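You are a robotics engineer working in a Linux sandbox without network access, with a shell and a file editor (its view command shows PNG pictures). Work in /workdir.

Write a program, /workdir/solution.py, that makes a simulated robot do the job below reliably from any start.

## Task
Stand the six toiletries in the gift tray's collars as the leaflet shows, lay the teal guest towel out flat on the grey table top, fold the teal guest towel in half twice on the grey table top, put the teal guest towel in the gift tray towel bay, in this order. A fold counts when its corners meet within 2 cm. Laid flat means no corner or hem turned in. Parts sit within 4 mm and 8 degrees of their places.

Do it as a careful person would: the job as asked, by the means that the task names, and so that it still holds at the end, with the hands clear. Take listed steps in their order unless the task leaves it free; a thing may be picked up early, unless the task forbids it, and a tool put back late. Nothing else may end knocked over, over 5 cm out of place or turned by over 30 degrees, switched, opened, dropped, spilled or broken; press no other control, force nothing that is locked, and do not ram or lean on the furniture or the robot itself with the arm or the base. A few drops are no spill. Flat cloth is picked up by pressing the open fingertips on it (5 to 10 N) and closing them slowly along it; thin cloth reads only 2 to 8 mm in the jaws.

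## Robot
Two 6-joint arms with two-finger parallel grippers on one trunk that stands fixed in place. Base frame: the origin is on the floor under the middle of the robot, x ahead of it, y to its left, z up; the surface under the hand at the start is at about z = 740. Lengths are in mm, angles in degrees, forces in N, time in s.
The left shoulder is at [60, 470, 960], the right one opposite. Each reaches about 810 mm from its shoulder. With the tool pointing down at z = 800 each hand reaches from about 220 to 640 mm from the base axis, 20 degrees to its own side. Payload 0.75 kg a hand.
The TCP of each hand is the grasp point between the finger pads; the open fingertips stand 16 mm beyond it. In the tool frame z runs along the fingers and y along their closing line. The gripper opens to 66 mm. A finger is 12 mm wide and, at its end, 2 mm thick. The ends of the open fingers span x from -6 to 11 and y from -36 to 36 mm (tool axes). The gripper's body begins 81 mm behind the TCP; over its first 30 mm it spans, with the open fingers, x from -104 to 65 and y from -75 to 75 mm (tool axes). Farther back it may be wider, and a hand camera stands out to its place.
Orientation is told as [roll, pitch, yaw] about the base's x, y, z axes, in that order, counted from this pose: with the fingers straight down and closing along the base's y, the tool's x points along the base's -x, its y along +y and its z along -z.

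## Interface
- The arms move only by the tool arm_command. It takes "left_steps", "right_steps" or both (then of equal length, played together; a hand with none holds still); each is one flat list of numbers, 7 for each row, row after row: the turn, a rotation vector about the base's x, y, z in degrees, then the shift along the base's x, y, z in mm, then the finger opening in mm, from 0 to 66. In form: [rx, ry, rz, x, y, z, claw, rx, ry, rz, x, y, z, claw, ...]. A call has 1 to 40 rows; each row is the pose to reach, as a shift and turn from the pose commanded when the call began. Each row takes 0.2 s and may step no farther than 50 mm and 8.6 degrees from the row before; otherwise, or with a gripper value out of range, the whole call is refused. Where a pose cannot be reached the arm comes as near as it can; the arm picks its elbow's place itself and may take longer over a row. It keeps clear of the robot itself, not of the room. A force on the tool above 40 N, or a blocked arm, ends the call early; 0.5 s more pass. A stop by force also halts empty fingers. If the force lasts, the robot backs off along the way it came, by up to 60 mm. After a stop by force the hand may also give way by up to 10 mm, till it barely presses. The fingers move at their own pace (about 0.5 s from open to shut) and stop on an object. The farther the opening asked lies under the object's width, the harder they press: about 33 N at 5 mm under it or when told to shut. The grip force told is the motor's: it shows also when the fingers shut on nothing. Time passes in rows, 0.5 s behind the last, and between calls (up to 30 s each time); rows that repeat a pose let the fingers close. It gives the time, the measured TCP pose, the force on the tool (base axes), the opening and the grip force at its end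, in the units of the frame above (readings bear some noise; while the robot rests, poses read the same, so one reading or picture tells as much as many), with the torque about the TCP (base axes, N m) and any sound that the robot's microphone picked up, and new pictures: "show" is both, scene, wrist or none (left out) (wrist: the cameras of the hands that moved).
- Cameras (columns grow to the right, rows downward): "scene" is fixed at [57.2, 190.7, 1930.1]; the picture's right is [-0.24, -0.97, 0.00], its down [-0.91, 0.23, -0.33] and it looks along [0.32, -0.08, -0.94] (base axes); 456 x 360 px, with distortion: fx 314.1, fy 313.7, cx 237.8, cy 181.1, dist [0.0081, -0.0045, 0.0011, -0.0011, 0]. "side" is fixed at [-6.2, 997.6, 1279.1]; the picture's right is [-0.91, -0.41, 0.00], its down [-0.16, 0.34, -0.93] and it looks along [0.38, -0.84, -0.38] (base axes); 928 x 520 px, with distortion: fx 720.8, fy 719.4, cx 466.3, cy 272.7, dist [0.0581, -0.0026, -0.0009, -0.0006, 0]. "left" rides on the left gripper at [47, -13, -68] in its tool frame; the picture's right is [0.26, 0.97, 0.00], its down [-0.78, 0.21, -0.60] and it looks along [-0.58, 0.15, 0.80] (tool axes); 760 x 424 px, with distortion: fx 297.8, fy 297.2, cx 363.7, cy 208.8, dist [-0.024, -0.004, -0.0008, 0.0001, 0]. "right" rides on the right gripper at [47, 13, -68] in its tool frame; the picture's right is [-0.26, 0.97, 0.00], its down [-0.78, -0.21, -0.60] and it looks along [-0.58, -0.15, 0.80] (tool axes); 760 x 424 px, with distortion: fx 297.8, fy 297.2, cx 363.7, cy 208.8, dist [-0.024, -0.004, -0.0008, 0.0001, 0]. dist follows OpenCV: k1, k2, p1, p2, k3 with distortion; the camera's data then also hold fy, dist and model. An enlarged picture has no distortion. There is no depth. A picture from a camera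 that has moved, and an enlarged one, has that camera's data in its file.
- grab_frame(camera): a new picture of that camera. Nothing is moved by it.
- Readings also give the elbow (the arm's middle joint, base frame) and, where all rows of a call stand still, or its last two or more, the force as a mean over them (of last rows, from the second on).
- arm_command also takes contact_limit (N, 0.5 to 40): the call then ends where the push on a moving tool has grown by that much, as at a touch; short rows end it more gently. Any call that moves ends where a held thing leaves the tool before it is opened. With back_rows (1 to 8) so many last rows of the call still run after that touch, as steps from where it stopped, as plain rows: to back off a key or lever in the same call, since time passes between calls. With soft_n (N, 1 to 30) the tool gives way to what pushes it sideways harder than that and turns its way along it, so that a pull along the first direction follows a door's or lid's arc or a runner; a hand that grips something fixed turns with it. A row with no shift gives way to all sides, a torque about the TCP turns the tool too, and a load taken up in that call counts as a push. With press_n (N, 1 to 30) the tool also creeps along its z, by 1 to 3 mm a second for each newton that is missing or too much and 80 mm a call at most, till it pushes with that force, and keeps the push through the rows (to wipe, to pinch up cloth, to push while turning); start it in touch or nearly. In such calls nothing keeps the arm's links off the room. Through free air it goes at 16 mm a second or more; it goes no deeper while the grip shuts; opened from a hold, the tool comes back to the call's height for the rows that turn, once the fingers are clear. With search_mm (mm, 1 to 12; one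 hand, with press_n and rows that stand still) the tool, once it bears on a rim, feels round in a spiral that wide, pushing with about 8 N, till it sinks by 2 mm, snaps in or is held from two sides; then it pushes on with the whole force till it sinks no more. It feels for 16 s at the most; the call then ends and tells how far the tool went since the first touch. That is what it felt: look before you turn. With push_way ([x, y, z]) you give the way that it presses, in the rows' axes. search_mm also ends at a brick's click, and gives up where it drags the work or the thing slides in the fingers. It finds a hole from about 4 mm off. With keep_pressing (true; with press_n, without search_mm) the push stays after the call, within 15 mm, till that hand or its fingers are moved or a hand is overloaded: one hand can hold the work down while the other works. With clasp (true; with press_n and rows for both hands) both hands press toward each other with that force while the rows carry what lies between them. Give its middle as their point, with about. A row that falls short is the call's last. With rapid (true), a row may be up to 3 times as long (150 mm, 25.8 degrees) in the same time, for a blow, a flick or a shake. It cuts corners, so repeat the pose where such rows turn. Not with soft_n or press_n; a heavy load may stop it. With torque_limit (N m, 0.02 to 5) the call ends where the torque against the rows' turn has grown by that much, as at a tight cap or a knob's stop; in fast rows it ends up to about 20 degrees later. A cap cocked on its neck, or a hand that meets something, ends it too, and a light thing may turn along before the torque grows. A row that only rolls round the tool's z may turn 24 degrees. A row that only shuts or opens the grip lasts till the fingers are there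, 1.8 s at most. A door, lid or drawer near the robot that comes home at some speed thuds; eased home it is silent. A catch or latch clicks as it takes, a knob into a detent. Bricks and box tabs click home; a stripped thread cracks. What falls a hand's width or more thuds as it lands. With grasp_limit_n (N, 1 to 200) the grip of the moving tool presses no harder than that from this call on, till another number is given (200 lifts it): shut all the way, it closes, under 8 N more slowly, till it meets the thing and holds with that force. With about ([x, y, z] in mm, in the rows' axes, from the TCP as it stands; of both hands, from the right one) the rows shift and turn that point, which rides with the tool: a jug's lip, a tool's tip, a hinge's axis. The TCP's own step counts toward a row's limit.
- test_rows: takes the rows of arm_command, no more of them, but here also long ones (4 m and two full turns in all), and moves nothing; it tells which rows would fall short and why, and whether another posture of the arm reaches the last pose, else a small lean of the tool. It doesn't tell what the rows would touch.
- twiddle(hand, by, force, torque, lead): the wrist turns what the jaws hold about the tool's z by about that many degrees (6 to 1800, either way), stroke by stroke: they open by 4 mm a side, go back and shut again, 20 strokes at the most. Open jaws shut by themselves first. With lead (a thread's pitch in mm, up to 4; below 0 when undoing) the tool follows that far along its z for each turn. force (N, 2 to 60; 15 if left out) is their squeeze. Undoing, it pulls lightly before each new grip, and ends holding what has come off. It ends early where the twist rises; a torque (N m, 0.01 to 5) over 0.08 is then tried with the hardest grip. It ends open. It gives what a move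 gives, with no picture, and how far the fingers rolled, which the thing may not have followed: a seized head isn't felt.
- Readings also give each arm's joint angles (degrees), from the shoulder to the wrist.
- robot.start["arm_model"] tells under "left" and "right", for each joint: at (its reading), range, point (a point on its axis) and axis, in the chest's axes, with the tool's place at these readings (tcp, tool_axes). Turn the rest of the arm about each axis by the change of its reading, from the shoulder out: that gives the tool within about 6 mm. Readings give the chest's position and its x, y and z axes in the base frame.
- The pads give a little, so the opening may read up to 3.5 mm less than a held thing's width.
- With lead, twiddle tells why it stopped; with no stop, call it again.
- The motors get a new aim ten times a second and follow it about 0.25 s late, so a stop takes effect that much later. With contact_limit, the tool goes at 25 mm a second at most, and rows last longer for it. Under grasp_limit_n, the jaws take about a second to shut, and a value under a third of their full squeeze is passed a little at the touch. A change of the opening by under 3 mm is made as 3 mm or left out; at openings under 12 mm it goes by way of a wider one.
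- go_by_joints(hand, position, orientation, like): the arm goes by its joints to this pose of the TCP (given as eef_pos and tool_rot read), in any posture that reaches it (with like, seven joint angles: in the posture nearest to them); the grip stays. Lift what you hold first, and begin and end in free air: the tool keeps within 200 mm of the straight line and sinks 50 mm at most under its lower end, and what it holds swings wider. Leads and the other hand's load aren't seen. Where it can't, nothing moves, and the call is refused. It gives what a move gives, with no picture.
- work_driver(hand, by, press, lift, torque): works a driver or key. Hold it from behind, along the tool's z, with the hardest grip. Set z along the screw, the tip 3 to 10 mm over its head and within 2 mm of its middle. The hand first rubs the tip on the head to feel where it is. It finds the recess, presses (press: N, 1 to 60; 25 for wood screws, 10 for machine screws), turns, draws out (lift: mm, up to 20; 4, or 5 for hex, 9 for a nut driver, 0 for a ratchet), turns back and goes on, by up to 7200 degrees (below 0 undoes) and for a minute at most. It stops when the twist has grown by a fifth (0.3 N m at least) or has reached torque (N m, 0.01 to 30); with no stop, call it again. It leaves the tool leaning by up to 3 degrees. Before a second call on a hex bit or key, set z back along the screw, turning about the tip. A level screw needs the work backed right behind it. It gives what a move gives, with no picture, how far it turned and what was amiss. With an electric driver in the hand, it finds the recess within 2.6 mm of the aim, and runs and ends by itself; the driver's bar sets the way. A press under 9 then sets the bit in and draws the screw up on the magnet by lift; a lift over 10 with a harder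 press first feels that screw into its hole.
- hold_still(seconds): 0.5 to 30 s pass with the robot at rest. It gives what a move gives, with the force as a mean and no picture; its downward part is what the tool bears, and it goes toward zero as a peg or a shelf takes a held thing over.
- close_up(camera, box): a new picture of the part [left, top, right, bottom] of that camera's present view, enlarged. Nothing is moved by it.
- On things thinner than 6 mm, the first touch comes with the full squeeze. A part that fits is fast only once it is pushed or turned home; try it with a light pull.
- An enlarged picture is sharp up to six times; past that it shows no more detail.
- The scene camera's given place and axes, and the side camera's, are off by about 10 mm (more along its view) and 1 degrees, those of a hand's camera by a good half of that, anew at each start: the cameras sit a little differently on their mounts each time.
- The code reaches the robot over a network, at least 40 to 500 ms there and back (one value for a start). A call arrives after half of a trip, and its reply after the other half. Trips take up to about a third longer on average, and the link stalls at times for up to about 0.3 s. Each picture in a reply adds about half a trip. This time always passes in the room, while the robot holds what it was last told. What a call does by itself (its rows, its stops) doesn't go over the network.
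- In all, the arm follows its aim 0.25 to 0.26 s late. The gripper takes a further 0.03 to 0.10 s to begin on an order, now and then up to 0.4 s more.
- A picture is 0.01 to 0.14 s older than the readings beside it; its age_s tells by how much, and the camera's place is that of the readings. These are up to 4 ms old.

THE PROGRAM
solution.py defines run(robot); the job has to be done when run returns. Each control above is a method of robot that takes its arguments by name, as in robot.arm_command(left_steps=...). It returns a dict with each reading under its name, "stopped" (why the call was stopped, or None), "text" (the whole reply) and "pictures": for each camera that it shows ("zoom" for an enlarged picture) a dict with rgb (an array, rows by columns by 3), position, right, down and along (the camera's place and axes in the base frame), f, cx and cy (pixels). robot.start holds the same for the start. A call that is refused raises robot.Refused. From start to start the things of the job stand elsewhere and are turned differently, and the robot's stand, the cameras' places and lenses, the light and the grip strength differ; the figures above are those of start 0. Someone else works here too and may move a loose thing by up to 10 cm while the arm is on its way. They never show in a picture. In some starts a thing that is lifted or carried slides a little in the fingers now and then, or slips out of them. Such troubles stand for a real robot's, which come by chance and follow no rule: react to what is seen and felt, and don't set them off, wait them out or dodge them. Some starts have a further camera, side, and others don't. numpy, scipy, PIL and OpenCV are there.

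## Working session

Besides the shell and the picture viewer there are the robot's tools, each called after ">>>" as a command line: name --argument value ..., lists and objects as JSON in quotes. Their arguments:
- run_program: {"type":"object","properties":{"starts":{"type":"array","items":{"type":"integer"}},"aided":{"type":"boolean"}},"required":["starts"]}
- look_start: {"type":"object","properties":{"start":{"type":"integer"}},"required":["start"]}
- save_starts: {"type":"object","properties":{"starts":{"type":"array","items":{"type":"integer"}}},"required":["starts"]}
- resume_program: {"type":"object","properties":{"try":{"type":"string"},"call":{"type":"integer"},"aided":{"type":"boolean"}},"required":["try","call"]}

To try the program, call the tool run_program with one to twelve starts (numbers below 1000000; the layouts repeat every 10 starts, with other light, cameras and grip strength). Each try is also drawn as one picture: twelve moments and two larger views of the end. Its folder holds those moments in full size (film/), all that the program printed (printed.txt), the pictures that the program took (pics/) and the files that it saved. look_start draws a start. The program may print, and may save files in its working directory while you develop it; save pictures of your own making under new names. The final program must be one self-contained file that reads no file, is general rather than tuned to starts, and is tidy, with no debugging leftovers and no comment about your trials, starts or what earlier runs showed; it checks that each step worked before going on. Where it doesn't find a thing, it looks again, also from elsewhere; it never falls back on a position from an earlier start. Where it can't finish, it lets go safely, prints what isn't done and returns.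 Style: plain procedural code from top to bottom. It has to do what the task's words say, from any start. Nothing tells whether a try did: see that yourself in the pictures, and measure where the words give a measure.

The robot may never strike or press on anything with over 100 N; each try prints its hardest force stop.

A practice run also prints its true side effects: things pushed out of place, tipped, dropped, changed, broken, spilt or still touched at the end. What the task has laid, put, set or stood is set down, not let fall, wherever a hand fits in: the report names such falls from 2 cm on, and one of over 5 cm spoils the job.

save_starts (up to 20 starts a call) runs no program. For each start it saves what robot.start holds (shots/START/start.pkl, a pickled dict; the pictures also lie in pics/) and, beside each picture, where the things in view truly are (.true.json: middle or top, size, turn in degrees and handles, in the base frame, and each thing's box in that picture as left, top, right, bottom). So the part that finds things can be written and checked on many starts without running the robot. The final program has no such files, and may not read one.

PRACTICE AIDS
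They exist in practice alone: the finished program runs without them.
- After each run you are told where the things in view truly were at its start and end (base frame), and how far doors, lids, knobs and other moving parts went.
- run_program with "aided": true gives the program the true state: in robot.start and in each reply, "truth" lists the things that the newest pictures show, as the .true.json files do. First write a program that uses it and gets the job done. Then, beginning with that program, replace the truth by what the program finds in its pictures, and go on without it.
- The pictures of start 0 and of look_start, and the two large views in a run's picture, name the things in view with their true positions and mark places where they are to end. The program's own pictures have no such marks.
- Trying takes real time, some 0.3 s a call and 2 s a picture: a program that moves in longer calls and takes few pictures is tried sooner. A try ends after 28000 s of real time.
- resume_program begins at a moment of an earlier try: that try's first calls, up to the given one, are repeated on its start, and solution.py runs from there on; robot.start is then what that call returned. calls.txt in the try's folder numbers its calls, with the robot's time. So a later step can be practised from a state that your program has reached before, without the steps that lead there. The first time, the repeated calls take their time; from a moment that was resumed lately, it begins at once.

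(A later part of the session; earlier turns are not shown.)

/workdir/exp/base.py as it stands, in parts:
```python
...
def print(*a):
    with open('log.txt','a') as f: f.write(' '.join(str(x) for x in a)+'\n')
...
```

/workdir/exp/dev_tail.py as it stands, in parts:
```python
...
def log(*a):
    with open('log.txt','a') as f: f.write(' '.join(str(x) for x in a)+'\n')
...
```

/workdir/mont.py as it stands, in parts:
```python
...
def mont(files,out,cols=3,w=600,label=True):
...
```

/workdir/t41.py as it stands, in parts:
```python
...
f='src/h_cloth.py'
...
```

View /workdir/v/a.png

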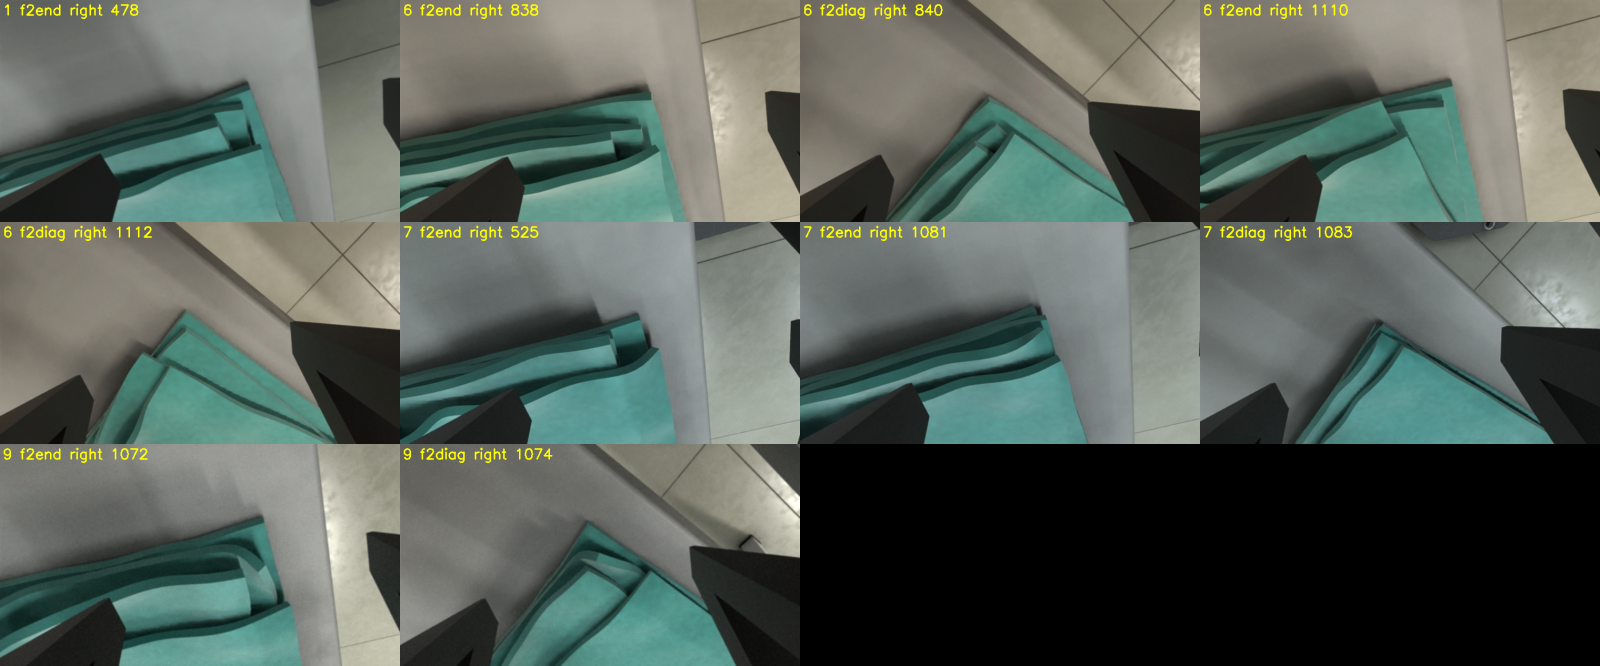

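```bash
cd /workdir && grep -n "=====" runs/051_start2/log.txt | head -20; awk '/===== soap/,0' runs/051_start2/log.txt | cut -c1-230 | head -120
```

```text
59:===== shower gel
115:===== bath foam
163:===== soap
759:    log('=====',n); pack(n)
===== soap
#151 t=201 real=241 move<travel<park r n=6 [ 296.  -487.6 1043.7] F=[-0.4  0.7 -3.4] o=43.3 g=0.1    
#152 t=204 real=243 move<travel<approach l n=9 [373.1 272.4 820.3] F=[-5.2  5.4  2.7] o=51.5 g=0.1    
#153 close_up left look<examine<approach<pick<pack
#154 t=205 real=246 move<settle<pick<pack l n=1 [379.6 273.9 826.9] F=[ 0.5 -0.8 -5.8] o=51.5 g=0.0    
#155 t=206 real=247 move<pick<pack l n=4 [385.8 280.9 784.4] F=[-0.5 -1.1  3.6] o=51.5 g=0.0    
#156 t=207 real=248 move<settle<pick<pack l n=1 [394.3 277.5 782.1] F=[-6.3  3.3  2.6] o=51.5 g=0.1    
#157 t=208 real=248 move<settle<pick<pack l n=1 [387.3 281.4 779.5] F=[ 6.5 -4.7 -4.8] o=51.5 g=0.1    
#158 t=209 real=249 move<settle<pick<pack l n=1 [393.7 277.7 782.4] F=[-7.7  3.4  2.1] o=51.5 g=0.0    
#159 t=210 real=250 move<settle<pick<pack l n=1 [389.6 280.9 778.9] F=[ 6.  -3.  -5.1] o=51.5 g=0.1    
#160 grab_frame left look<pick<pack
#161 t=212 real=253 set_claws<pick<pack l n=7 [389.3 281.8 779.1] F=[ 4.9 -2.6 -0.4] o=23.0 g=32.2    
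#162 grab_frame left look<pick<pack
#163 t=214 real=256 move<pick<pack l n=2 [389.1 280.1 814.9] F=[-0.6 -0.9 -6.5] o=23.0 g=33.3    
#164 t=220 real=262 move<travel<carry l n=26 [340.8  46.1 814.5] F=[-6.8  9.5  0. ] o=23.0 g=33.1    
#165 grab_frame left look<set_down<pack
#166 t=222 real=268 move<set_down<pack l n=2 [339.  47. 805.] F=[  8.5 -11.   -5.1] o=23.0 g=32.6    
#167 t=223 real=269 move<set_down<pack l n=2 [337.7  45.  801.9] F=[ 1.8 -0.6  1.2] o=23.0 g=32.4    
#168 t=224 real=270 move<set_down<pack l n=2 [341.6  42.  795.8] F=[-7.8  9.9  1.5] o=23.0 g=33.1    
#169 t=225 real=272 move<set_down<pack l n=3 [337.8  46.  783.2] F=[ 0.5 -0.7  2.9] o=23.0 g=32.8    
#170 t=226 real=273 move<set_down<pack l n=2 [340.1  44.  779.1] F=[-7.3  8.5  1.4] o=23.0 g=32.8    
#171 t=228 real=274 set_claws<let_go<set_down<pack l n=4 [340.8  43.  779.9] F=[-5.2  7.   2.4] o=40.2 g=0.0    
#172 t=229 real=275 move<let_go<set_down l n=3 [348.9  57.9 824.1] F=[-0.6 -1.3 -5.1] o=40.2 g=0.0    
#173 t=233 real=278 move<travel<overview l n=16 [ 255.6  325.5 1081.8] F=[ 0.2 -0.7 -5.4] o=40.2 g=0.0    
#174 grab_frame left look<overview<pack
#175 t=237 real=283 move<travel<approach r n=15 [328.3  23.9 811. ] F=[ -5.3 -10.3   1.5] o=50.3 g=0.1    
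#176 grab_frame right look<examine<approach<pick<pack
#177 t=238 real=286 move<settle<pick<pack r n=2 [334.4  31.5 821.2] F=[ 1.2  0.2 -5.6] o=50.3 g=0.1    
#178 t=239 real=287 move<settle<pick<pack r n=1 [330.9  31.1 826.1] F=[ 7.5 11.4 -3.7] o=50.3 g=0.0    
#179 t=241 real=288 move<pick<pack r n=4 [342.4  49.5 787.8] F=[-7.5 -9.5  2.9] o=50.3 g=0.1    
#180 grab_frame right look<pick<pack
#181 t=243 real=291 set_claws<pick<pack r n=7 [343.1  50.3 787.3] F=[-6.5 -9.8  1.4] o=23.0 g=32.4    
#182 grab_frame right look<pick<pack
#183 t=244 real=294 move<pick<pack r n=2 [342.8  50.  816.1] F=[-0.1  1.4 -6.5] o=23.0 g=32.8    
#184 t=251 real=301 move<travel<carry r n=26 [ 484.2 -413.1  851.7] F=[ 0.5 -0.2  3. ] o=23.0 g=32.6    
#185 grab_frame right look<sight_collar<insert<pack
#186 t=252 real=305 move<travel<carry r n=2 [ 492.3 -455.6  839.7] F=[-9.1  2.2  1.7] o=23.0 g=32.7    
#187 grab_frame right look<sight_collar<insert<pack
#188 t=253 real=308 move<travel<carry r n=2 [ 462.8 -431.   840.9] F=[ 9.8 -2.2 -4.4] o=23.0 g=32.3    
#189 grab_frame right look<sight_collar<insert<pack
#190 t=254 real=311 move<travel<carry r n=2 [ 436.4 -383.8  843.2] F=[ 8.5  0.  -4.5] o=23.0 g=33.2    
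#191 grab_frame right look<sight_collar<insert<pack
#192 t=257 real=317 move<insert<pack r n=3 [ 465.8 -384.   848.2] F=[-9.5  0.3  0.3] o=23.0 g=32.6    
#193 grab_frame right look<insert<pack
#194 t=260 real=323 move<settle<lower_into_collar<insert r n=3 [ 467.3 -386.2  825.9] F=[ 2.  -0.5  2. ] o=23.0 g=32.9    
#195 t=260 real=325 move<settle<lower_into_collar<insert r n=1 [ 465.8 -383.6  824.2] F=[ 3.2 -1.3  0.9] o=23.0 g=33.7    
#196 t=261 real=326 move<lower_into_collar<insert r n=2 [ 467.6 -382.6  819.7] F=[-8.5 -0.9  1.1] o=23.0 g=32.4    
#197 t=262 real=327 move<settle<lower_into_collar<insert r n=1 [ 467.4 -382.5  824.1] F=[-0.4  0.2 -6.2] o=23.0 g=32.6    
#198 t=263 real=328 move<settle<lower_into_collar<insert r n=1 [ 466.3 -383.2  826.1] F=[10.3  0.7 -5. ] o=23.0 g=32.8    
#199 t=264 real=329 move<lower_into_collar<insert r n=2 [ 465.9 -384.7  821.5] F=[2.2 0.9 2.9] o=23.0 g=32.3    
#200 t=266 real=332 move<lower_into_collar<insert r n=4 [ 465.4 -384.3  813.6] F=[-2.3 -1.7 12.5] o=23.0 g=33.1    
#201 t=267 real=334 move<lower_into_collar<insert r n=3 [ 467.6 -383.2  827.1] F=[-1.  -1.1 -6.9] o=23.0 g=32.9    
#202 t=268 real=335 move<travel<carry r n=2 [ 488.3 -414.8  843.4] F=[-8.7  1.   0.5] o=23.0 g=33.1    
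#203 grab_frame right look<sight_collar<insert<pack
#204 t=269 real=339 move<travel<carry r n=2 [ 491.4 -458.7  844.5] F=[-9.4  2.6  0. ] o=23.0 g=32.9    
#205 grab_frame right look<sight_collar<insert<pack
#206 t=270 real=342 move<travel<carry r n=2 [ 462.2 -431.8  842.8] F=[ 9.4 -1.  -4.7] o=23.0 g=32.4    
#207 grab_frame right look<sight_collar<insert<pack
#208 t=272 real=346 move<travel<carry r n=2 [ 437.2 -384.   842.6] F=[ 9.4 -0.1 -4.2] o=23.0 g=32.6    
#209 grab_frame right look<sight_collar<insert<pack
#210 t=274 real=351 move<insert<pack r n=3 [ 468.2 -382.7  846.2] F=[-9.9 -1.2  0.3] o=23.0 g=32.9    
#211 grab_frame right look<insert<pack
#212 t=277 real=356 move<travel<carry r n=1 [ 487.6 -399.6  843.2] F=[-10.4   1.6   0.6] o=23.0 g=32.4    
#213 grab_frame right look<sight_collar<insert<pack
#214 t=278 real=359 move<travel<carry r n=2 [ 490.5 -442.6  844. ] F=[-9.4  2.2 -0.5] o=23.0 g=33.0    
#215 grab_frame right look<sight_collar<insert<pack
#216 t=279 real=362 move<travel<carry r n=2 [ 461.8 -419.2  842.2] F=[10.6 -1.5 -3.8] o=23.0 g=32.8    
#217 grab_frame right look<sight_collar<insert<pack
#218 t=281 real=365 move<travel<carry r n=2 [ 435.  -369.4  847. ] F=[ 9.2  0.4 -3.3] o=23.0 g=32.5    
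#219 grab_frame right look<sight_collar<insert<pack
#220 t=284 real=371 move<insert<pack r n=4 [ 467.3 -370.2  829.4] F=[-8.4  0.7  0.3] o=23.0 g=32.8    
#221 grab_frame right look<insert<pack
#222 t=286 real=376 move<settle<lower_into_collar<insert r n=1 [ 468.1 -370.5  826.3] F=[-9.4  0.8  0.7] o=23.0 g=33.0    
#223 t=287 real=377 move<settle<lower_into_collar<insert r n=1 [ 465.6 -373.   823.8] F=[10.6  0.3 -4.5] o=23.0 g=33.4    
#224 t=288 real=378 move<settle<lower_into_collar<insert r n=1 [ 468.3 -372.8  825.6] F=[ 0.3 -0.3 -6.1] o=23.0 g=32.5    
#225 t=288 real=379 move<settle<lower_into_collar<insert r n=1 [ 465.6 -370.4  827.1] F=[ 7.7 -0.1 -5.3] o=23.0 g=32.6    
#226 t=290 real=381 move<lower_into_collar<insert r n=3 [ 466.  -372.8  818.9] F=[-1.5  0.9  2.3] o=23.0 g=32.6    
#227 t=290 real=382 move<settle<lower_into_collar<insert r n=1 [ 467.9 -372.   825.1] F=[-0.4  0.1 -6.6] o=23.0 g=32.7    
#228 t=291 real=383 move<settle<lower_into_collar<insert r n=1 [ 466.5 -370.2  828.5] F=[10.1  0.  -4.8] o=23.0 g=32.8    
#229 t=292 real=384 move<settle<lower_into_collar<insert r n=1 [ 465.9 -371.2  825.4] F=[-2.5 -0.5  2.1] o=23.0 g=33.1    
#230 t=293 real=385 move<lower_into_collar<insert r n=2 [ 467.1 -369.6  819.8] F=[0.1 1.1 2.3] o=23.0 g=32.7    
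#231 t=294 real=387 move<settle<lower_into_collar<insert r n=1 [ 467.2 -372.9  825.6] F=[-0.5  0.7 -7.1] o=23.0 g=33.3    
#232 t=295 real=388 move<settle<lower_into_collar<insert r n=1 [ 466.8 -372.6  825.6] F=[10.2 -0.2 -4.6] o=23.0 g=32.9    
#233 t=296 real=389 move<lower_into_collar<insert r n=2 [ 466.1 -371.7  820.1] F=[ 2.1 -0.6  2.7] o=23.0 g=32.7    
#234 t=297 real=391 move<lower_into_collar<insert r n=3 [ 469.  -370.   813.5] F=[-9.  -2.1  6.8] o=23.0 g=33.2    
#235 t=298 real=392 move<lower_into_collar<insert r n=3 [ 466.4 -372.9  828.4] F=[ 0.4 -1.9 -6.5] o=23.0 g=32.7    
#236 t=299 real=393 move<travel<carry r n=2 [ 487.3 -399.   844. ] F=[-9.5  1.4 -1.1] o=23.0 g=32.3    
#237 grab_frame right look<sight_collar<insert<pack
#238 t=301 real=396 move<travel<carry r n=2 [ 493.1 -444.4  844.9] F=[-8.9  1.1  0.6] o=23.0 g=32.9    
#239 grab_frame right look<sight_collar<insert<pack
#240 t=302 real=399 move<travel<carry r n=2 [ 462.6 -420.5  841.3] F=[ 8.6 -2.4 -3.6] o=23.0 g=33.2    
#241 grab_frame right look<sight_collar<insert<pack
#242 t=303 real=402 move<travel<carry r n=2 [ 436.4 -369.8  845.5] F=[ 9.5 -1.2 -3.5] o=23.0 g=32.8    
#243 grab_frame right look<sight_collar<insert<pack
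#244 t=306 real=408 move<insert<pack r n=3 [ 466.  -369.4  828.8] F=[-8.4  0.1  0.4] o=23.0 g=33.9    
#245 grab_frame right look<insert<pack
#246 t=308 real=413 move<settle<lower_into_collar<insert r n=1 [ 469.1 -370.1  826.6] F=[-9.2 -1.1  0.2] o=23.0 g=33.2    
#247 t=309 real=414 move<settle<lower_into_collar<insert r n=1 [ 465.4 -368.1  823.2] F=[10.   0.6 -4.1] o=23.0 g=32.6    
#248 t=310 real=415 move<settle<lower_into_collar<insert r n=1 [ 467.5 -367.4  827.9] F=[ 0.2 -2.3 -5.8] o=23.0 g=32.5    
#249 t=311 real=417 move<lower_into_collar<insert r n=3 [ 467.2 -367.7  820.4] F=[ 1.4 -1.   3.4] o=23.0 g=32.5    
#250 t=312 real=419 move<lower_into_collar<insert r n=3 [ 466.2 -368.2  813.5] F=[-1.4 -0.9 12. ] o=23.0 g=32.9    
#251 t=313 real=421 move<lower_into_collar<insert r n=3 [ 467.4 -367.6  827.9] F=[ 0.  -1.9 -7. ] o=23.0 g=32.7    
#252 t=314 real=422 move<travel<carry r n=2 [ 487.5 -398.5  844.2] F=[-9.3  1.2 -0.2] o=23.0 g=32.4    
#253 grab_frame right look<sight_collar<insert<pack
#254 t=316 real=425 move<travel<carry r n=2 [ 493.6 -445.3  840.7] F=[-9.3  1.8  0.9] o=23.0 g=32.9    
#255 grab_frame right look<sight_collar<insert<pack
#256 t=317 real=428 move<travel<carry r n=2 [ 463.6 -419.3  843.8] F=[ 9.5 -1.6 -4.2] o=23.0 g=32.3    
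#257 grab_frame right look<sight_collar<insert<pack
#258 t=318 real=431 move<travel<carry r n=2 [ 437.  -369.1  844.8] F=[ 8.9 -0.4 -4.4] o=23.0 g=32.2    
#259 grab_frame right look<sight_collar<insert<pack
#260 t=321 real=436 move<insert<pack r n=3 [ 467.5 -372.1  847.8] F=[-8.9  0.9 -1.1] o=23.0 g=33.0    
#261 grab_frame right look<insert<pack
#262 t=323 real=441 move<settle<lower_into_collar<insert r n=3 [ 464.1 -371.   827.2] F=[ 1.3 -0.6  2.6] o=23.0 g=33.1    
#263 t=324 real=442 move<settle<lower_into_collar<insert r n=1 [ 465.4 -369.5  824.8] F=[-9.1 -2.   0.6] o=23.0 g=33.4    
#264 t=325 real=444 move<lower_into_collar<insert r n=2 [ 465.7 -369.5  818.6] F=[1.5 0.2 3.6] o=23.0 g=32.8    
#265 t=326 real=445 move<lower_into_collar<insert r n=3 [ 466.2 -369.3  813.5] F=[-4.1 -0.4 11.7] o=23.0 g=32.7    
#266 t=328 real=447 move<lower_into_collar<insert r n=3 [ 466.2 -370.9  826.8] F=[-1.7 -1.4 -6.8] o=23.0 g=32.7    
#267 t=329 real=448 move<travel<carry r n=2 [ 487.6 -400.   842.5] F=[-9.1  1.3  0.8] o=23.0 g=33.3    
#268 grab_frame right look<sight_collar<insert<pack
#269 t=330 real=451 move<travel<carry r n=2 [ 491.9 -444.6  842.5] F=[-9.1  2.3 -0.1] o=23.0 g=33.3    
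```

```bash
cd /workdir && ls runs/051_start2 runs/051_start2/pics | head -40; cat runs/051_start2/printed.txt | head; awk '/===== soap/,0' runs/051_start2/log.txt | grep -v "settle\|carry\|grab_frame" | cut -c1-200 | sed -n 60,140p; cat lastpic.py mont.py | head -40
```

```text
runs/051_start2:
calls.txt
film
film.png
keep.pkl
log.txt
pics
printed.txt
solution.py
state.pkl

runs/051_start2/pics:
000_left.json
000_left.png
000_right.json
000_right.png
000_scene.json
000_scene.png
000_side.json
000_side.png
001_scene.json
001_scene.png
003_right.json
003_right.png
004_right.json
004_right.png
007_right.json
007_right.png
009_right.json
009_right.png
012_right.json
012_right.png
014_right.json
014_right.png
015_right.json
015_right.png
017_right.json
017_right.png
020_right.json
020_right.png
failed
#329 t=390 real=549 move<travel<regain_tray r n=11 [ 261.  -431.4 1070.7] F=[-0.1 -1.9 -5.7] o=23.0 g=32.6    
#331 t=393 real=554 move<travel<regain_tray r n=9 [ 315.5 -234.1 1063.4] F=[-5.  -5.9 -6.1] o=23.0 g=32.2    
#333 t=397 real=562 move<travel<regain_tray r n=15 [ 395.2 -533.9 1065.4] F=[-8.   2.3 -5.3] o=23.0 g=31.9    
#335 t=400 real=567 move<travel<regain_tray r n=10 [ 272.3 -499.3 1068.7] F=[ 6.3 -2.1  2.4] o=23.0 g=32.0    
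#337 t=403 real=571 move<travel<regain_tray r n=7 [ 186.3 -396.6 1065.7] F=[3.9 1.6 1.5] o=23.0 g=31.7    
#347 t=413 real=591 move<insert<pack r n=3 [ 478.  -380.5  820.4] F=[-9.4 -0.7  1.1] o=23.0 g=32.3    
#357 t=423 real=611 move<insert<pack r n=4 [ 484.7 -381.4  820.4] F=[-9.5  0.   0.4] o=23.0 g=32.1    
#362 t=428 real=620 move<lower_into_collar<insert r n=2 [ 485.  -379.6  812.6] F=[1.4 0.7 4.5] o=23.0 g=31.9    
#363 t=429 real=622 move<lower_into_collar<insert r n=3 [ 485.7 -382.8  802. ] F=[ 1.7 -1.1  3.7] o=23.0 g=32.3    
#364 t=430 real=623 move<lower_into_collar<insert r n=2 [ 484.9 -379.9  794.7] F=[ 0.3 -2.   3.9] o=23.0 g=32.4    
#365 t=431 real=624 move<lower_into_collar<insert r n=2 [ 486.3 -378.5  788.9] F=[-7.8 -1.4  2.9] o=23.0 g=32.0    
#366 t=434 real=627 set_claws<let_go<insert<pack r n=4 [ 485.9 -378.   788.7] F=[-3.4  0.   0.4] o=40.2 g=0.1    
#367 t=435 real=628 move<let_go<insert r n=3 [ 487.5 -394.9  832.4] F=[ 0.3  0.2 -5.4] o=40.2 g=0.1    
#368 t=438 real=631 move<travel<check_collars r n=13 [ 435.3 -389.   881.1] F=[-0.2 -2.1 -5. ] o=40.2 g=0.0    
#370 close_up right look<check_collars<pack
#371 t=440 real=635 move<travel<check_collars r n=5 [ 427.6 -344.7  904.2] F=[ 0.6 -0.5 -5.2] o=40.2 g=0.1    
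#373 close_up right look<check_collars<pack
#374 t=443 real=640 move<travel<check_collars r n=9 [ 448.3 -387.3  862.9] F=[-7.9 -0.1  0.6] o=40.2 g=0.1    
#376 close_up right look<check_collars<pack
#377 t=445 real=643 move<travel<overview l n=1 [ 274.6  328.1 1068.7] F=[-4.6  3.4 -4.9] o=40.2 g=0.0    
#379 t=448 real=647 move<travel<approach r n=10 [ 484.8 -399.5  833. ] F=[-9.3  0.8  1.2] o=51.1 g=0.1    
#382 t=450 real=650 move<pick<pack r n=4 [ 484.2 -383.5  787.8] F=[ 0.8 -0.8  2.7] o=51.1 g=0.0    
#384 t=453 real=654 set_claws<pick<pack r n=7 [ 483.7 -382.9  786.9] F=[0.5 0.6 3.2] o=23.4 g=32.7    
#386 t=454 real=656 move<pick<pack r n=2 [ 484.5 -382.9  817.8] F=[ 0.3 -1.3 -6.5] o=23.4 g=32.3    
#395 t=461 real=671 move<insert<pack r n=3 [ 482.7 -372.9  819.5] F=[-9.7 -0.2  1. ] o=23.4 g=33.0    
#401 t=467 real=681 move<lower_into_collar<insert r n=2 [ 486.2 -371.7  810.7] F=[-9.  -0.5  2.8] o=23.4 g=32.2    
#404 t=470 real=685 move<lower_into_collar<insert r n=2 [ 484.5 -373.6  809.6] F=[-9.  -1.3  1.2] o=23.4 g=32.5    
#407 t=473 real=689 move<lower_into_collar<insert r n=2 [ 483.9 -372.6  810.7] F=[ 1.2 -0.3  2.5] o=23.4 g=32.6    
#408 t=474 real=690 move<lower_into_collar<insert r n=3 [ 487.3 -372.6  803.9] F=[-8.8 -3.2  8.2] o=23.0 g=32.2    
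#409 t=475 real=692 move<lower_into_collar<insert r n=3 [ 482.8 -373.1  818.3] F=[-0.1 -1.2 -5.9] o=23.0 g=32.1    
#418 t=483 real=706 move<insert<pack r n=3 [ 481.8 -374.3  819.5] F=[-9.1 -1.9  1.4] o=23.0 g=32.0    
#424 t=489 real=718 move<lower_into_collar<insert r n=2 [ 484.4 -372.6  811.8] F=[-8.7 -0.8  0.6] o=23.0 g=32.2    
#427 t=492 real=721 move<lower_into_collar<insert r n=2 [ 482.  -371.9  810.7] F=[2.1 1.2 2.2] o=23.0 g=32.5    
#428 t=493 real=723 move<lower_into_collar<insert r n=3 [ 483.  -375.4  802.4] F=[-6.5 -1.7 11.4] o=23.0 g=32.1    
#429 t=494 real=725 move<lower_into_collar<insert r n=3 [ 482.3 -370.9  817. ] F=[ 0.2 -1.6 -7.4] o=23.0 g=32.4    
#438 t=502 real=743 move<insert<pack r n=4 [ 484.6 -375.7  819.9] F=[-9.6 -1.4  1.3] o=23.0 g=32.0    
#441 t=505 real=751 move<lower_into_collar<insert r n=2 [ 480.7 -375.9  808.6] F=[0.7 1.  2.2] o=23.0 g=31.8    
#446 t=510 real=758 move<lower_into_collar<insert r n=2 [ 482.  -375.7  809.5] F=[ 1.2 -0.2  3.8] o=23.0 g=31.7    
#447 t=511 real=760 move<lower_into_collar<insert r n=3 [ 483.3 -376.3  799. ] F=[ 1.8 -0.8  4.3] o=23.0 g=31.4    
#448 t=512 real=762 move<lower_into_collar<insert r n=2 [ 481.7 -376.   792.3] F=[ 0.3 -0.7  4.3] o=23.0 g=32.0    
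#449 t=513 real=764 move<lower_into_collar<insert r n=3 [ 481.8 -375.9  786.2] F=[-1.2 -1.7  9.7] o=23.0 g=32.3    
#450 t=515 real=766 set_claws<let_go<insert<pack r n=4 [ 479.6 -374.3  781.6] F=[-2.9 -0.1  2.5] o=40.2 g=0.0    
#451 t=516 real=767 move<let_go<insert r n=3 [ 484.5 -394.5  833.7] F=[-0.7  0.3 -5.1] o=40.2 g=0.0    
#452 t=519 real=770 move<travel<check_collars r n=13 [ 434.2 -377.   881. ] F=[ 7.9  1.4 -1.7] o=40.2 g=0.0    
#454 close_up right look<check_collars<pack
#455 t=522 real=775 move<travel<check_collars r n=5 [ 425.1 -339.9  906. ] F=[ 0.5 -1.1 -5.6] o=40.2 g=0.0    
#457 close_up right look<check_collars<pack
#458 t=524 real=780 move<travel<check_collars r n=9 [ 444.2 -380.4  862.4] F=[-7.6 -1.3  0.2] o=40.2 g=0.0    
#460 close_up right look<check_collars<pack
#461 t=526 real=783 move<travel<overview l n=1 [ 265.6  329.2 1070. ] F=[ 6.5 -2.2  3.5] o=40.2 g=0.1    
#463 t=529 real=787 move<travel<approach r n=10 [ 481.2 -393.2  832.6] F=[-9.6  0.5  1.2] o=51.1 g=0.0    
#465 t=530 real=790 move<pick<pack r n=4 [ 478.2 -376.9  787.2] F=[ 2.4 -0.8  3.9] o=51.1 g=0.1    
#467 t=533 real=794 set_claws<pick<pack r n=7 [ 478.1 -375.2  786.4] F=[ 2.2 -0.6  3. ] o=23.4 g=32.8    
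#469 t=534 real=797 move<pick<pack r n=2 [ 478.5 -375.1  818.3] F=[-0.1 -0.6 -5.6] o=23.4 g=33.0    
#478 t=542 real=814 move<insert<pack r n=3 [ 477.2 -369.2  819.9] F=[-8.9  0.1  0.6] o=23.4 g=32.7    
#484 t=548 real=826 move<lower_into_collar<insert r n=3 [ 476.4 -369.8  810.1] F=[ 1.9 -0.2  3. ] o=23.4 g=32.1    
#485 t=549 real=828 move<lower_into_collar<insert r n=3 [ 476.8 -370.   800.8] F=[-0.1 -1.2  5. ] o=23.4 g=32.6    
#486 t=550 real=830 move<lower_into_collar<insert r n=2 [ 477.  -370.1  791.8] F=[-0.7 -2.3  4.6] o=23.4 g=32.7    
#487 t=552 real=831 move<lower_into_collar<insert r n=2 [ 477.5 -369.3  786. ] F=[ 1.6 -2.1  9.4] o=23.4 g=33.0    
#488 t=554 real=834 set_claws<let_go<insert<pack r n=4 [ 478.  -369.2  785.8] F=[ 1.6  1.3 -0.5] o=40.2 g=0.1    
#489 t=555 real=836 move<let_go<insert r n=3 [ 480.6 -389.6  829.9] F=[ 0.3  0.1 -5.8] o=40.2 g=0.1    
#490 t=559 real=838 move<travel<check_collars r n=13 [ 427.8 -371.   881.1] F=[ 0.1 -1.2 -4.1] o=40.2 g=0.0    
#492 close_up right look<check_collars<pack
#493 t=561 real=843 move<travel<check_collars r n=5 [ 420.3 -334.8  906.1] F=[ 0.3 -0.9 -4.6] o=40.2 g=0.1    
#495 close_up right look<check_collars<pack
#496 t=564 real=848 move<travel<check_collars r n=9 [ 440.  -375.   861.1] F=[-8.7  0.2  0. ] o=40.2 g=0.1    
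#498 close_up right look<check_collars<pack
#499 t=565 real=851 move<travel<overview l n=1 [ 268.1  328.8 1070.1] F=[-5.7  2.5 -4.5] o=40.2 g=0.1    
#501 t=568 real=855 move<travel<approach r n=10 [ 476.  -385.9  830.8] F=[-8.8  0.3  1.4] o=51.1 g=0.0    
#504 t=570 real=859 move<pick<pack r n=4 [ 474.6 -370.9  788.5] F=[ 1.8 -0.7  3.5] o=51.1 g=0.2    
#507 t=574 real=864 set_claws<pick<pack r n=7 [ 477.4 -367.5  786.5] F=[-6.4 -1.5  3.1] o=23.0 g=32.1    
#509 t=575 real=868 move<pick<pack r n=2 [ 476.  -367.3  819.1] F=[-1.1 -1.  -7.3] o=23.0 g=32.7    
#518 t=583 real=884 move<insert<pack r n=3 [ 476.7 -361.7  822.6] F=[-8.9  0.3  0.7] o=23.0 g=33.3    
#522 t=587 real=893 move<lower_into_collar<insert r n=2 [ 472.5 -364.4  812.9] F=[1.8 0.4 3. ] o=23.0 g=32.3    
#525 t=590 real=897 move<lower_into_collar<insert r n=2 [ 474.7 -363.   816.6] F=[0.4 0.3 2.9] o=23.0 g=32.2    
#526 t=591 real=899 move<lower_into_collar<insert r n=4 [ 475.6 -363.6  802.4] F=[-1.1 -0.1  2.3] o=23.0 g=32.7    
#527 t=592 real=901 move<lower_into_collar<insert r n=2 [ 476.9 -363.7  798.5] F=[-9.7 -1.9  1.9] o=23.0 g=32.3    
#528 t=594 real=903 move<lower_into_collar<insert r n=3 [ 475.6 -366.9  789. ] F=[ 2.  -1.3  5.6] o=23.0 g=32.4    
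#529 t=595 real=905 set_claws<let_go<insert<pack r n=4 [ 474.6 -365.6  787.4] F=[1.  0.7 2.7] o=40.2 g=0.0    
#530 t=596 real=906 move<let_go<insert r n=3 [ 476.3 -385.1  830.2] F=[-1.   0.7 -6.2] o=40.2 g=0.0    
#531 t=600 real=909 move<travel<check_collars r n=13 [ 428.3 -365.5  879.9] F=[ 0.1 -1.4 -6.2] o=40.2 g=0.0    
import cv2,numpy as np,sys,glob
run=sys.argv[1]; n=int(sys.argv[2]) if len(sys.argv)>2 else 1
fs=sorted(glob.glob(f'runs/{run}/pics/*.png'))[-n:]
ims=[cv2.imread(f) for f in fs]+[cv2.imread(f'runs/{run}/film.png')[600:,:640]]
ims=[cv2.resize(i,(int(i.shape[1]*330/i.shape[0]),330)) for i in ims]
cv2.imwrite('v/a.png',np.hstack(ims))
import sys,cv2,numpy as np,glob
def mont(files,out,cols=3,w=600,label=True):
    ims=[]
    for f in files:
        im=cv2.imread(f) if isinstance(f,str) else f
        h=int(im.shape[0]*w/im.shape[1]); im=cv2.resize(im,(w,h),interpolation=cv2.INTER_AREA if w<im.shape[1] else cv2.INTER_CUBIC)
        if label and isinstance(f,str): cv2.putText(im,f.split('/')[1][:14]+' '+f.split('/')[-1][:-4],(3,14),0,0.45,(0,0,255),1)
        ims.append(im)
    H=max(i.shape[0] for i in ims)
    ims=[np.vstack([i,np.zeros((H-i.shape[0],w,3),np.uint8)]) for i in ims]
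    while len(ims)%cols: ims.append(np.zeros((H,w,3),np.uint8))
    cv2.imwrite(out,np.vstack([np.hstack(ims[i:i+cols]) for i in range(0,len(ims),cols)]))
if __name__=='__main__':
    mont(sys.argv[4:],sys.argv[1],int(sys.argv[2]),int(sys.argv[3]))
```

```bash
cd /workdir && python3 mont.py v/a.png 3 640 runs/051_start2/pics/{185,187,189,191,193,209,211,221,368,369,370,373}_*.png 2>&1 | tail -3; ls runs/051_start2/pics | grep -E "^(18[4-9]|19[0-3]|36[6-9]|37[0-6])_.*png"; sed -n 1,16p runs/051_start2/log.txt | cut -c1-200; grep -n "^tray\|^left\|^right" runs/051_start2/log.txt
```

```text
    h=int(im.shape[0]*w/im.shape[1]); im=cv2.resize(im,(w,h),interpolation=cv2.INTER_AREA if w<im.shape[1] else cv2.INTER_CUBIC)
          ^^^^^^^^
AttributeError: 'NoneType' object has no attribute 'shape'
187_left.png
189_left.png
193_left.png
366_right.png
368_right.png
370_right.png
372_right.png
374_right.png
#1 grab_frame scene look<find_tray<learn_the_rig<begin
#2 t=2 real=3 move<travel<learn_the_rig r n=5 [ 277.1 -364.   931.9] F=[ 6.   6.1 -1.5] o=65.9 g=0.0    
#3 grab_frame right look<learn_the_rig<begin
#4 grab_frame right look<learn_the_rig<begin
#5 t=5 real=8 move<travel<learn_the_rig r n=11 [ 255.8 -485.8  912.3] F=[4.6 1.4 2.4] o=65.9 g=0.1    
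#6 grab_frame right look<learn_the_rig<begin
#7 t=7 real=11 move<travel<learn_the_rig r n=4 [ 301.5 -465.7 1013.2] F=[-5.9 -2.  -3.6] o=65.9 g=0.1    
#8 grab_frame right look<learn_the_rig<begin
#9 t=11 real=15 move<travel<learn_the_rig r n=14 [ 283.4 -455.1 1017.6] F=[7.4 0.1 2.8] o=65.9 g=0.1    
#10 grab_frame right look<learn_the_rig<begin
#11 t=12 real=19 move<travel<learn_the_rig r n=5 [ 249.2 -413.5  923.4] F=[ 5.6 -1.1  0.8] o=65.9 g=0.0    
#12 grab_frame right look<learn_the_rig<begin
#13 grab_frame right look<learn_the_rig<begin
#14 t=15 real=23 move<travel<learn_the_rig r n=8 [ 238.6 -213.7  905.4] F=[-1.9 -7.5 -0.5] o=65.9 g=0.1    
#15 grab_frame right look<learn_the_rig<begin
#16 t=17 real=26 move<travel<learn_the_rig r n=6 [ 255.1 -317.4  903.6] F=[ 3.7  5.1 -0.2] o=65.9 g=0.0    
41:tray [ 367.4 -407.7  740. ] [ 363. -410.  755.  -90.    0.]
42:left [ 0.   0.1 -0.5  0.8  0.8 -2.2] [ 0.2 -0.3 -0.1]
43:right [-0.2 -0.3 -0.   1.7 -1.5 -0.3] [-0.3 -0.4  0. ]
```

```bash
cd /workdir && cat > pv.py <<'EOF'
import sys,glob,re,cv2,numpy as np
from mont import mont
def pics(run):
    calls=[int(re.match(r'#(\d+)',l).group(1)) for l in open(f'runs/{run}/log.txt') if re.match(r'#\d+ (grab_frame|close_up)',l)]
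    fs=sorted([f for f in glob.glob(f'runs/{run}/pics/*.png') if not f.split('/')[-1].startswith('000')],key=lambda f:int(f.split('/')[-1].split('_')[0]))
    return dict(zip(calls,fs)),len(calls),len(fs)
if __name__=='__main__':
    run=sys.argv[3]; P,a,b=pics(run); print(a,b)
    ims=[]
    for n in sys.argv[4:]:
        im=cv2.imread(P[int(n)]); cv2.putText(im,n,(5,30),0,1,(0,255,255),2); ims.append(im)
    mont(ims,'v/a.png',int(sys.argv[1]),int(sys.argv[2]))
EOF
python3 pv.py 3 640 051_start2 185 191 193 203 209 211 221 369 372
```

```text
263 263
```

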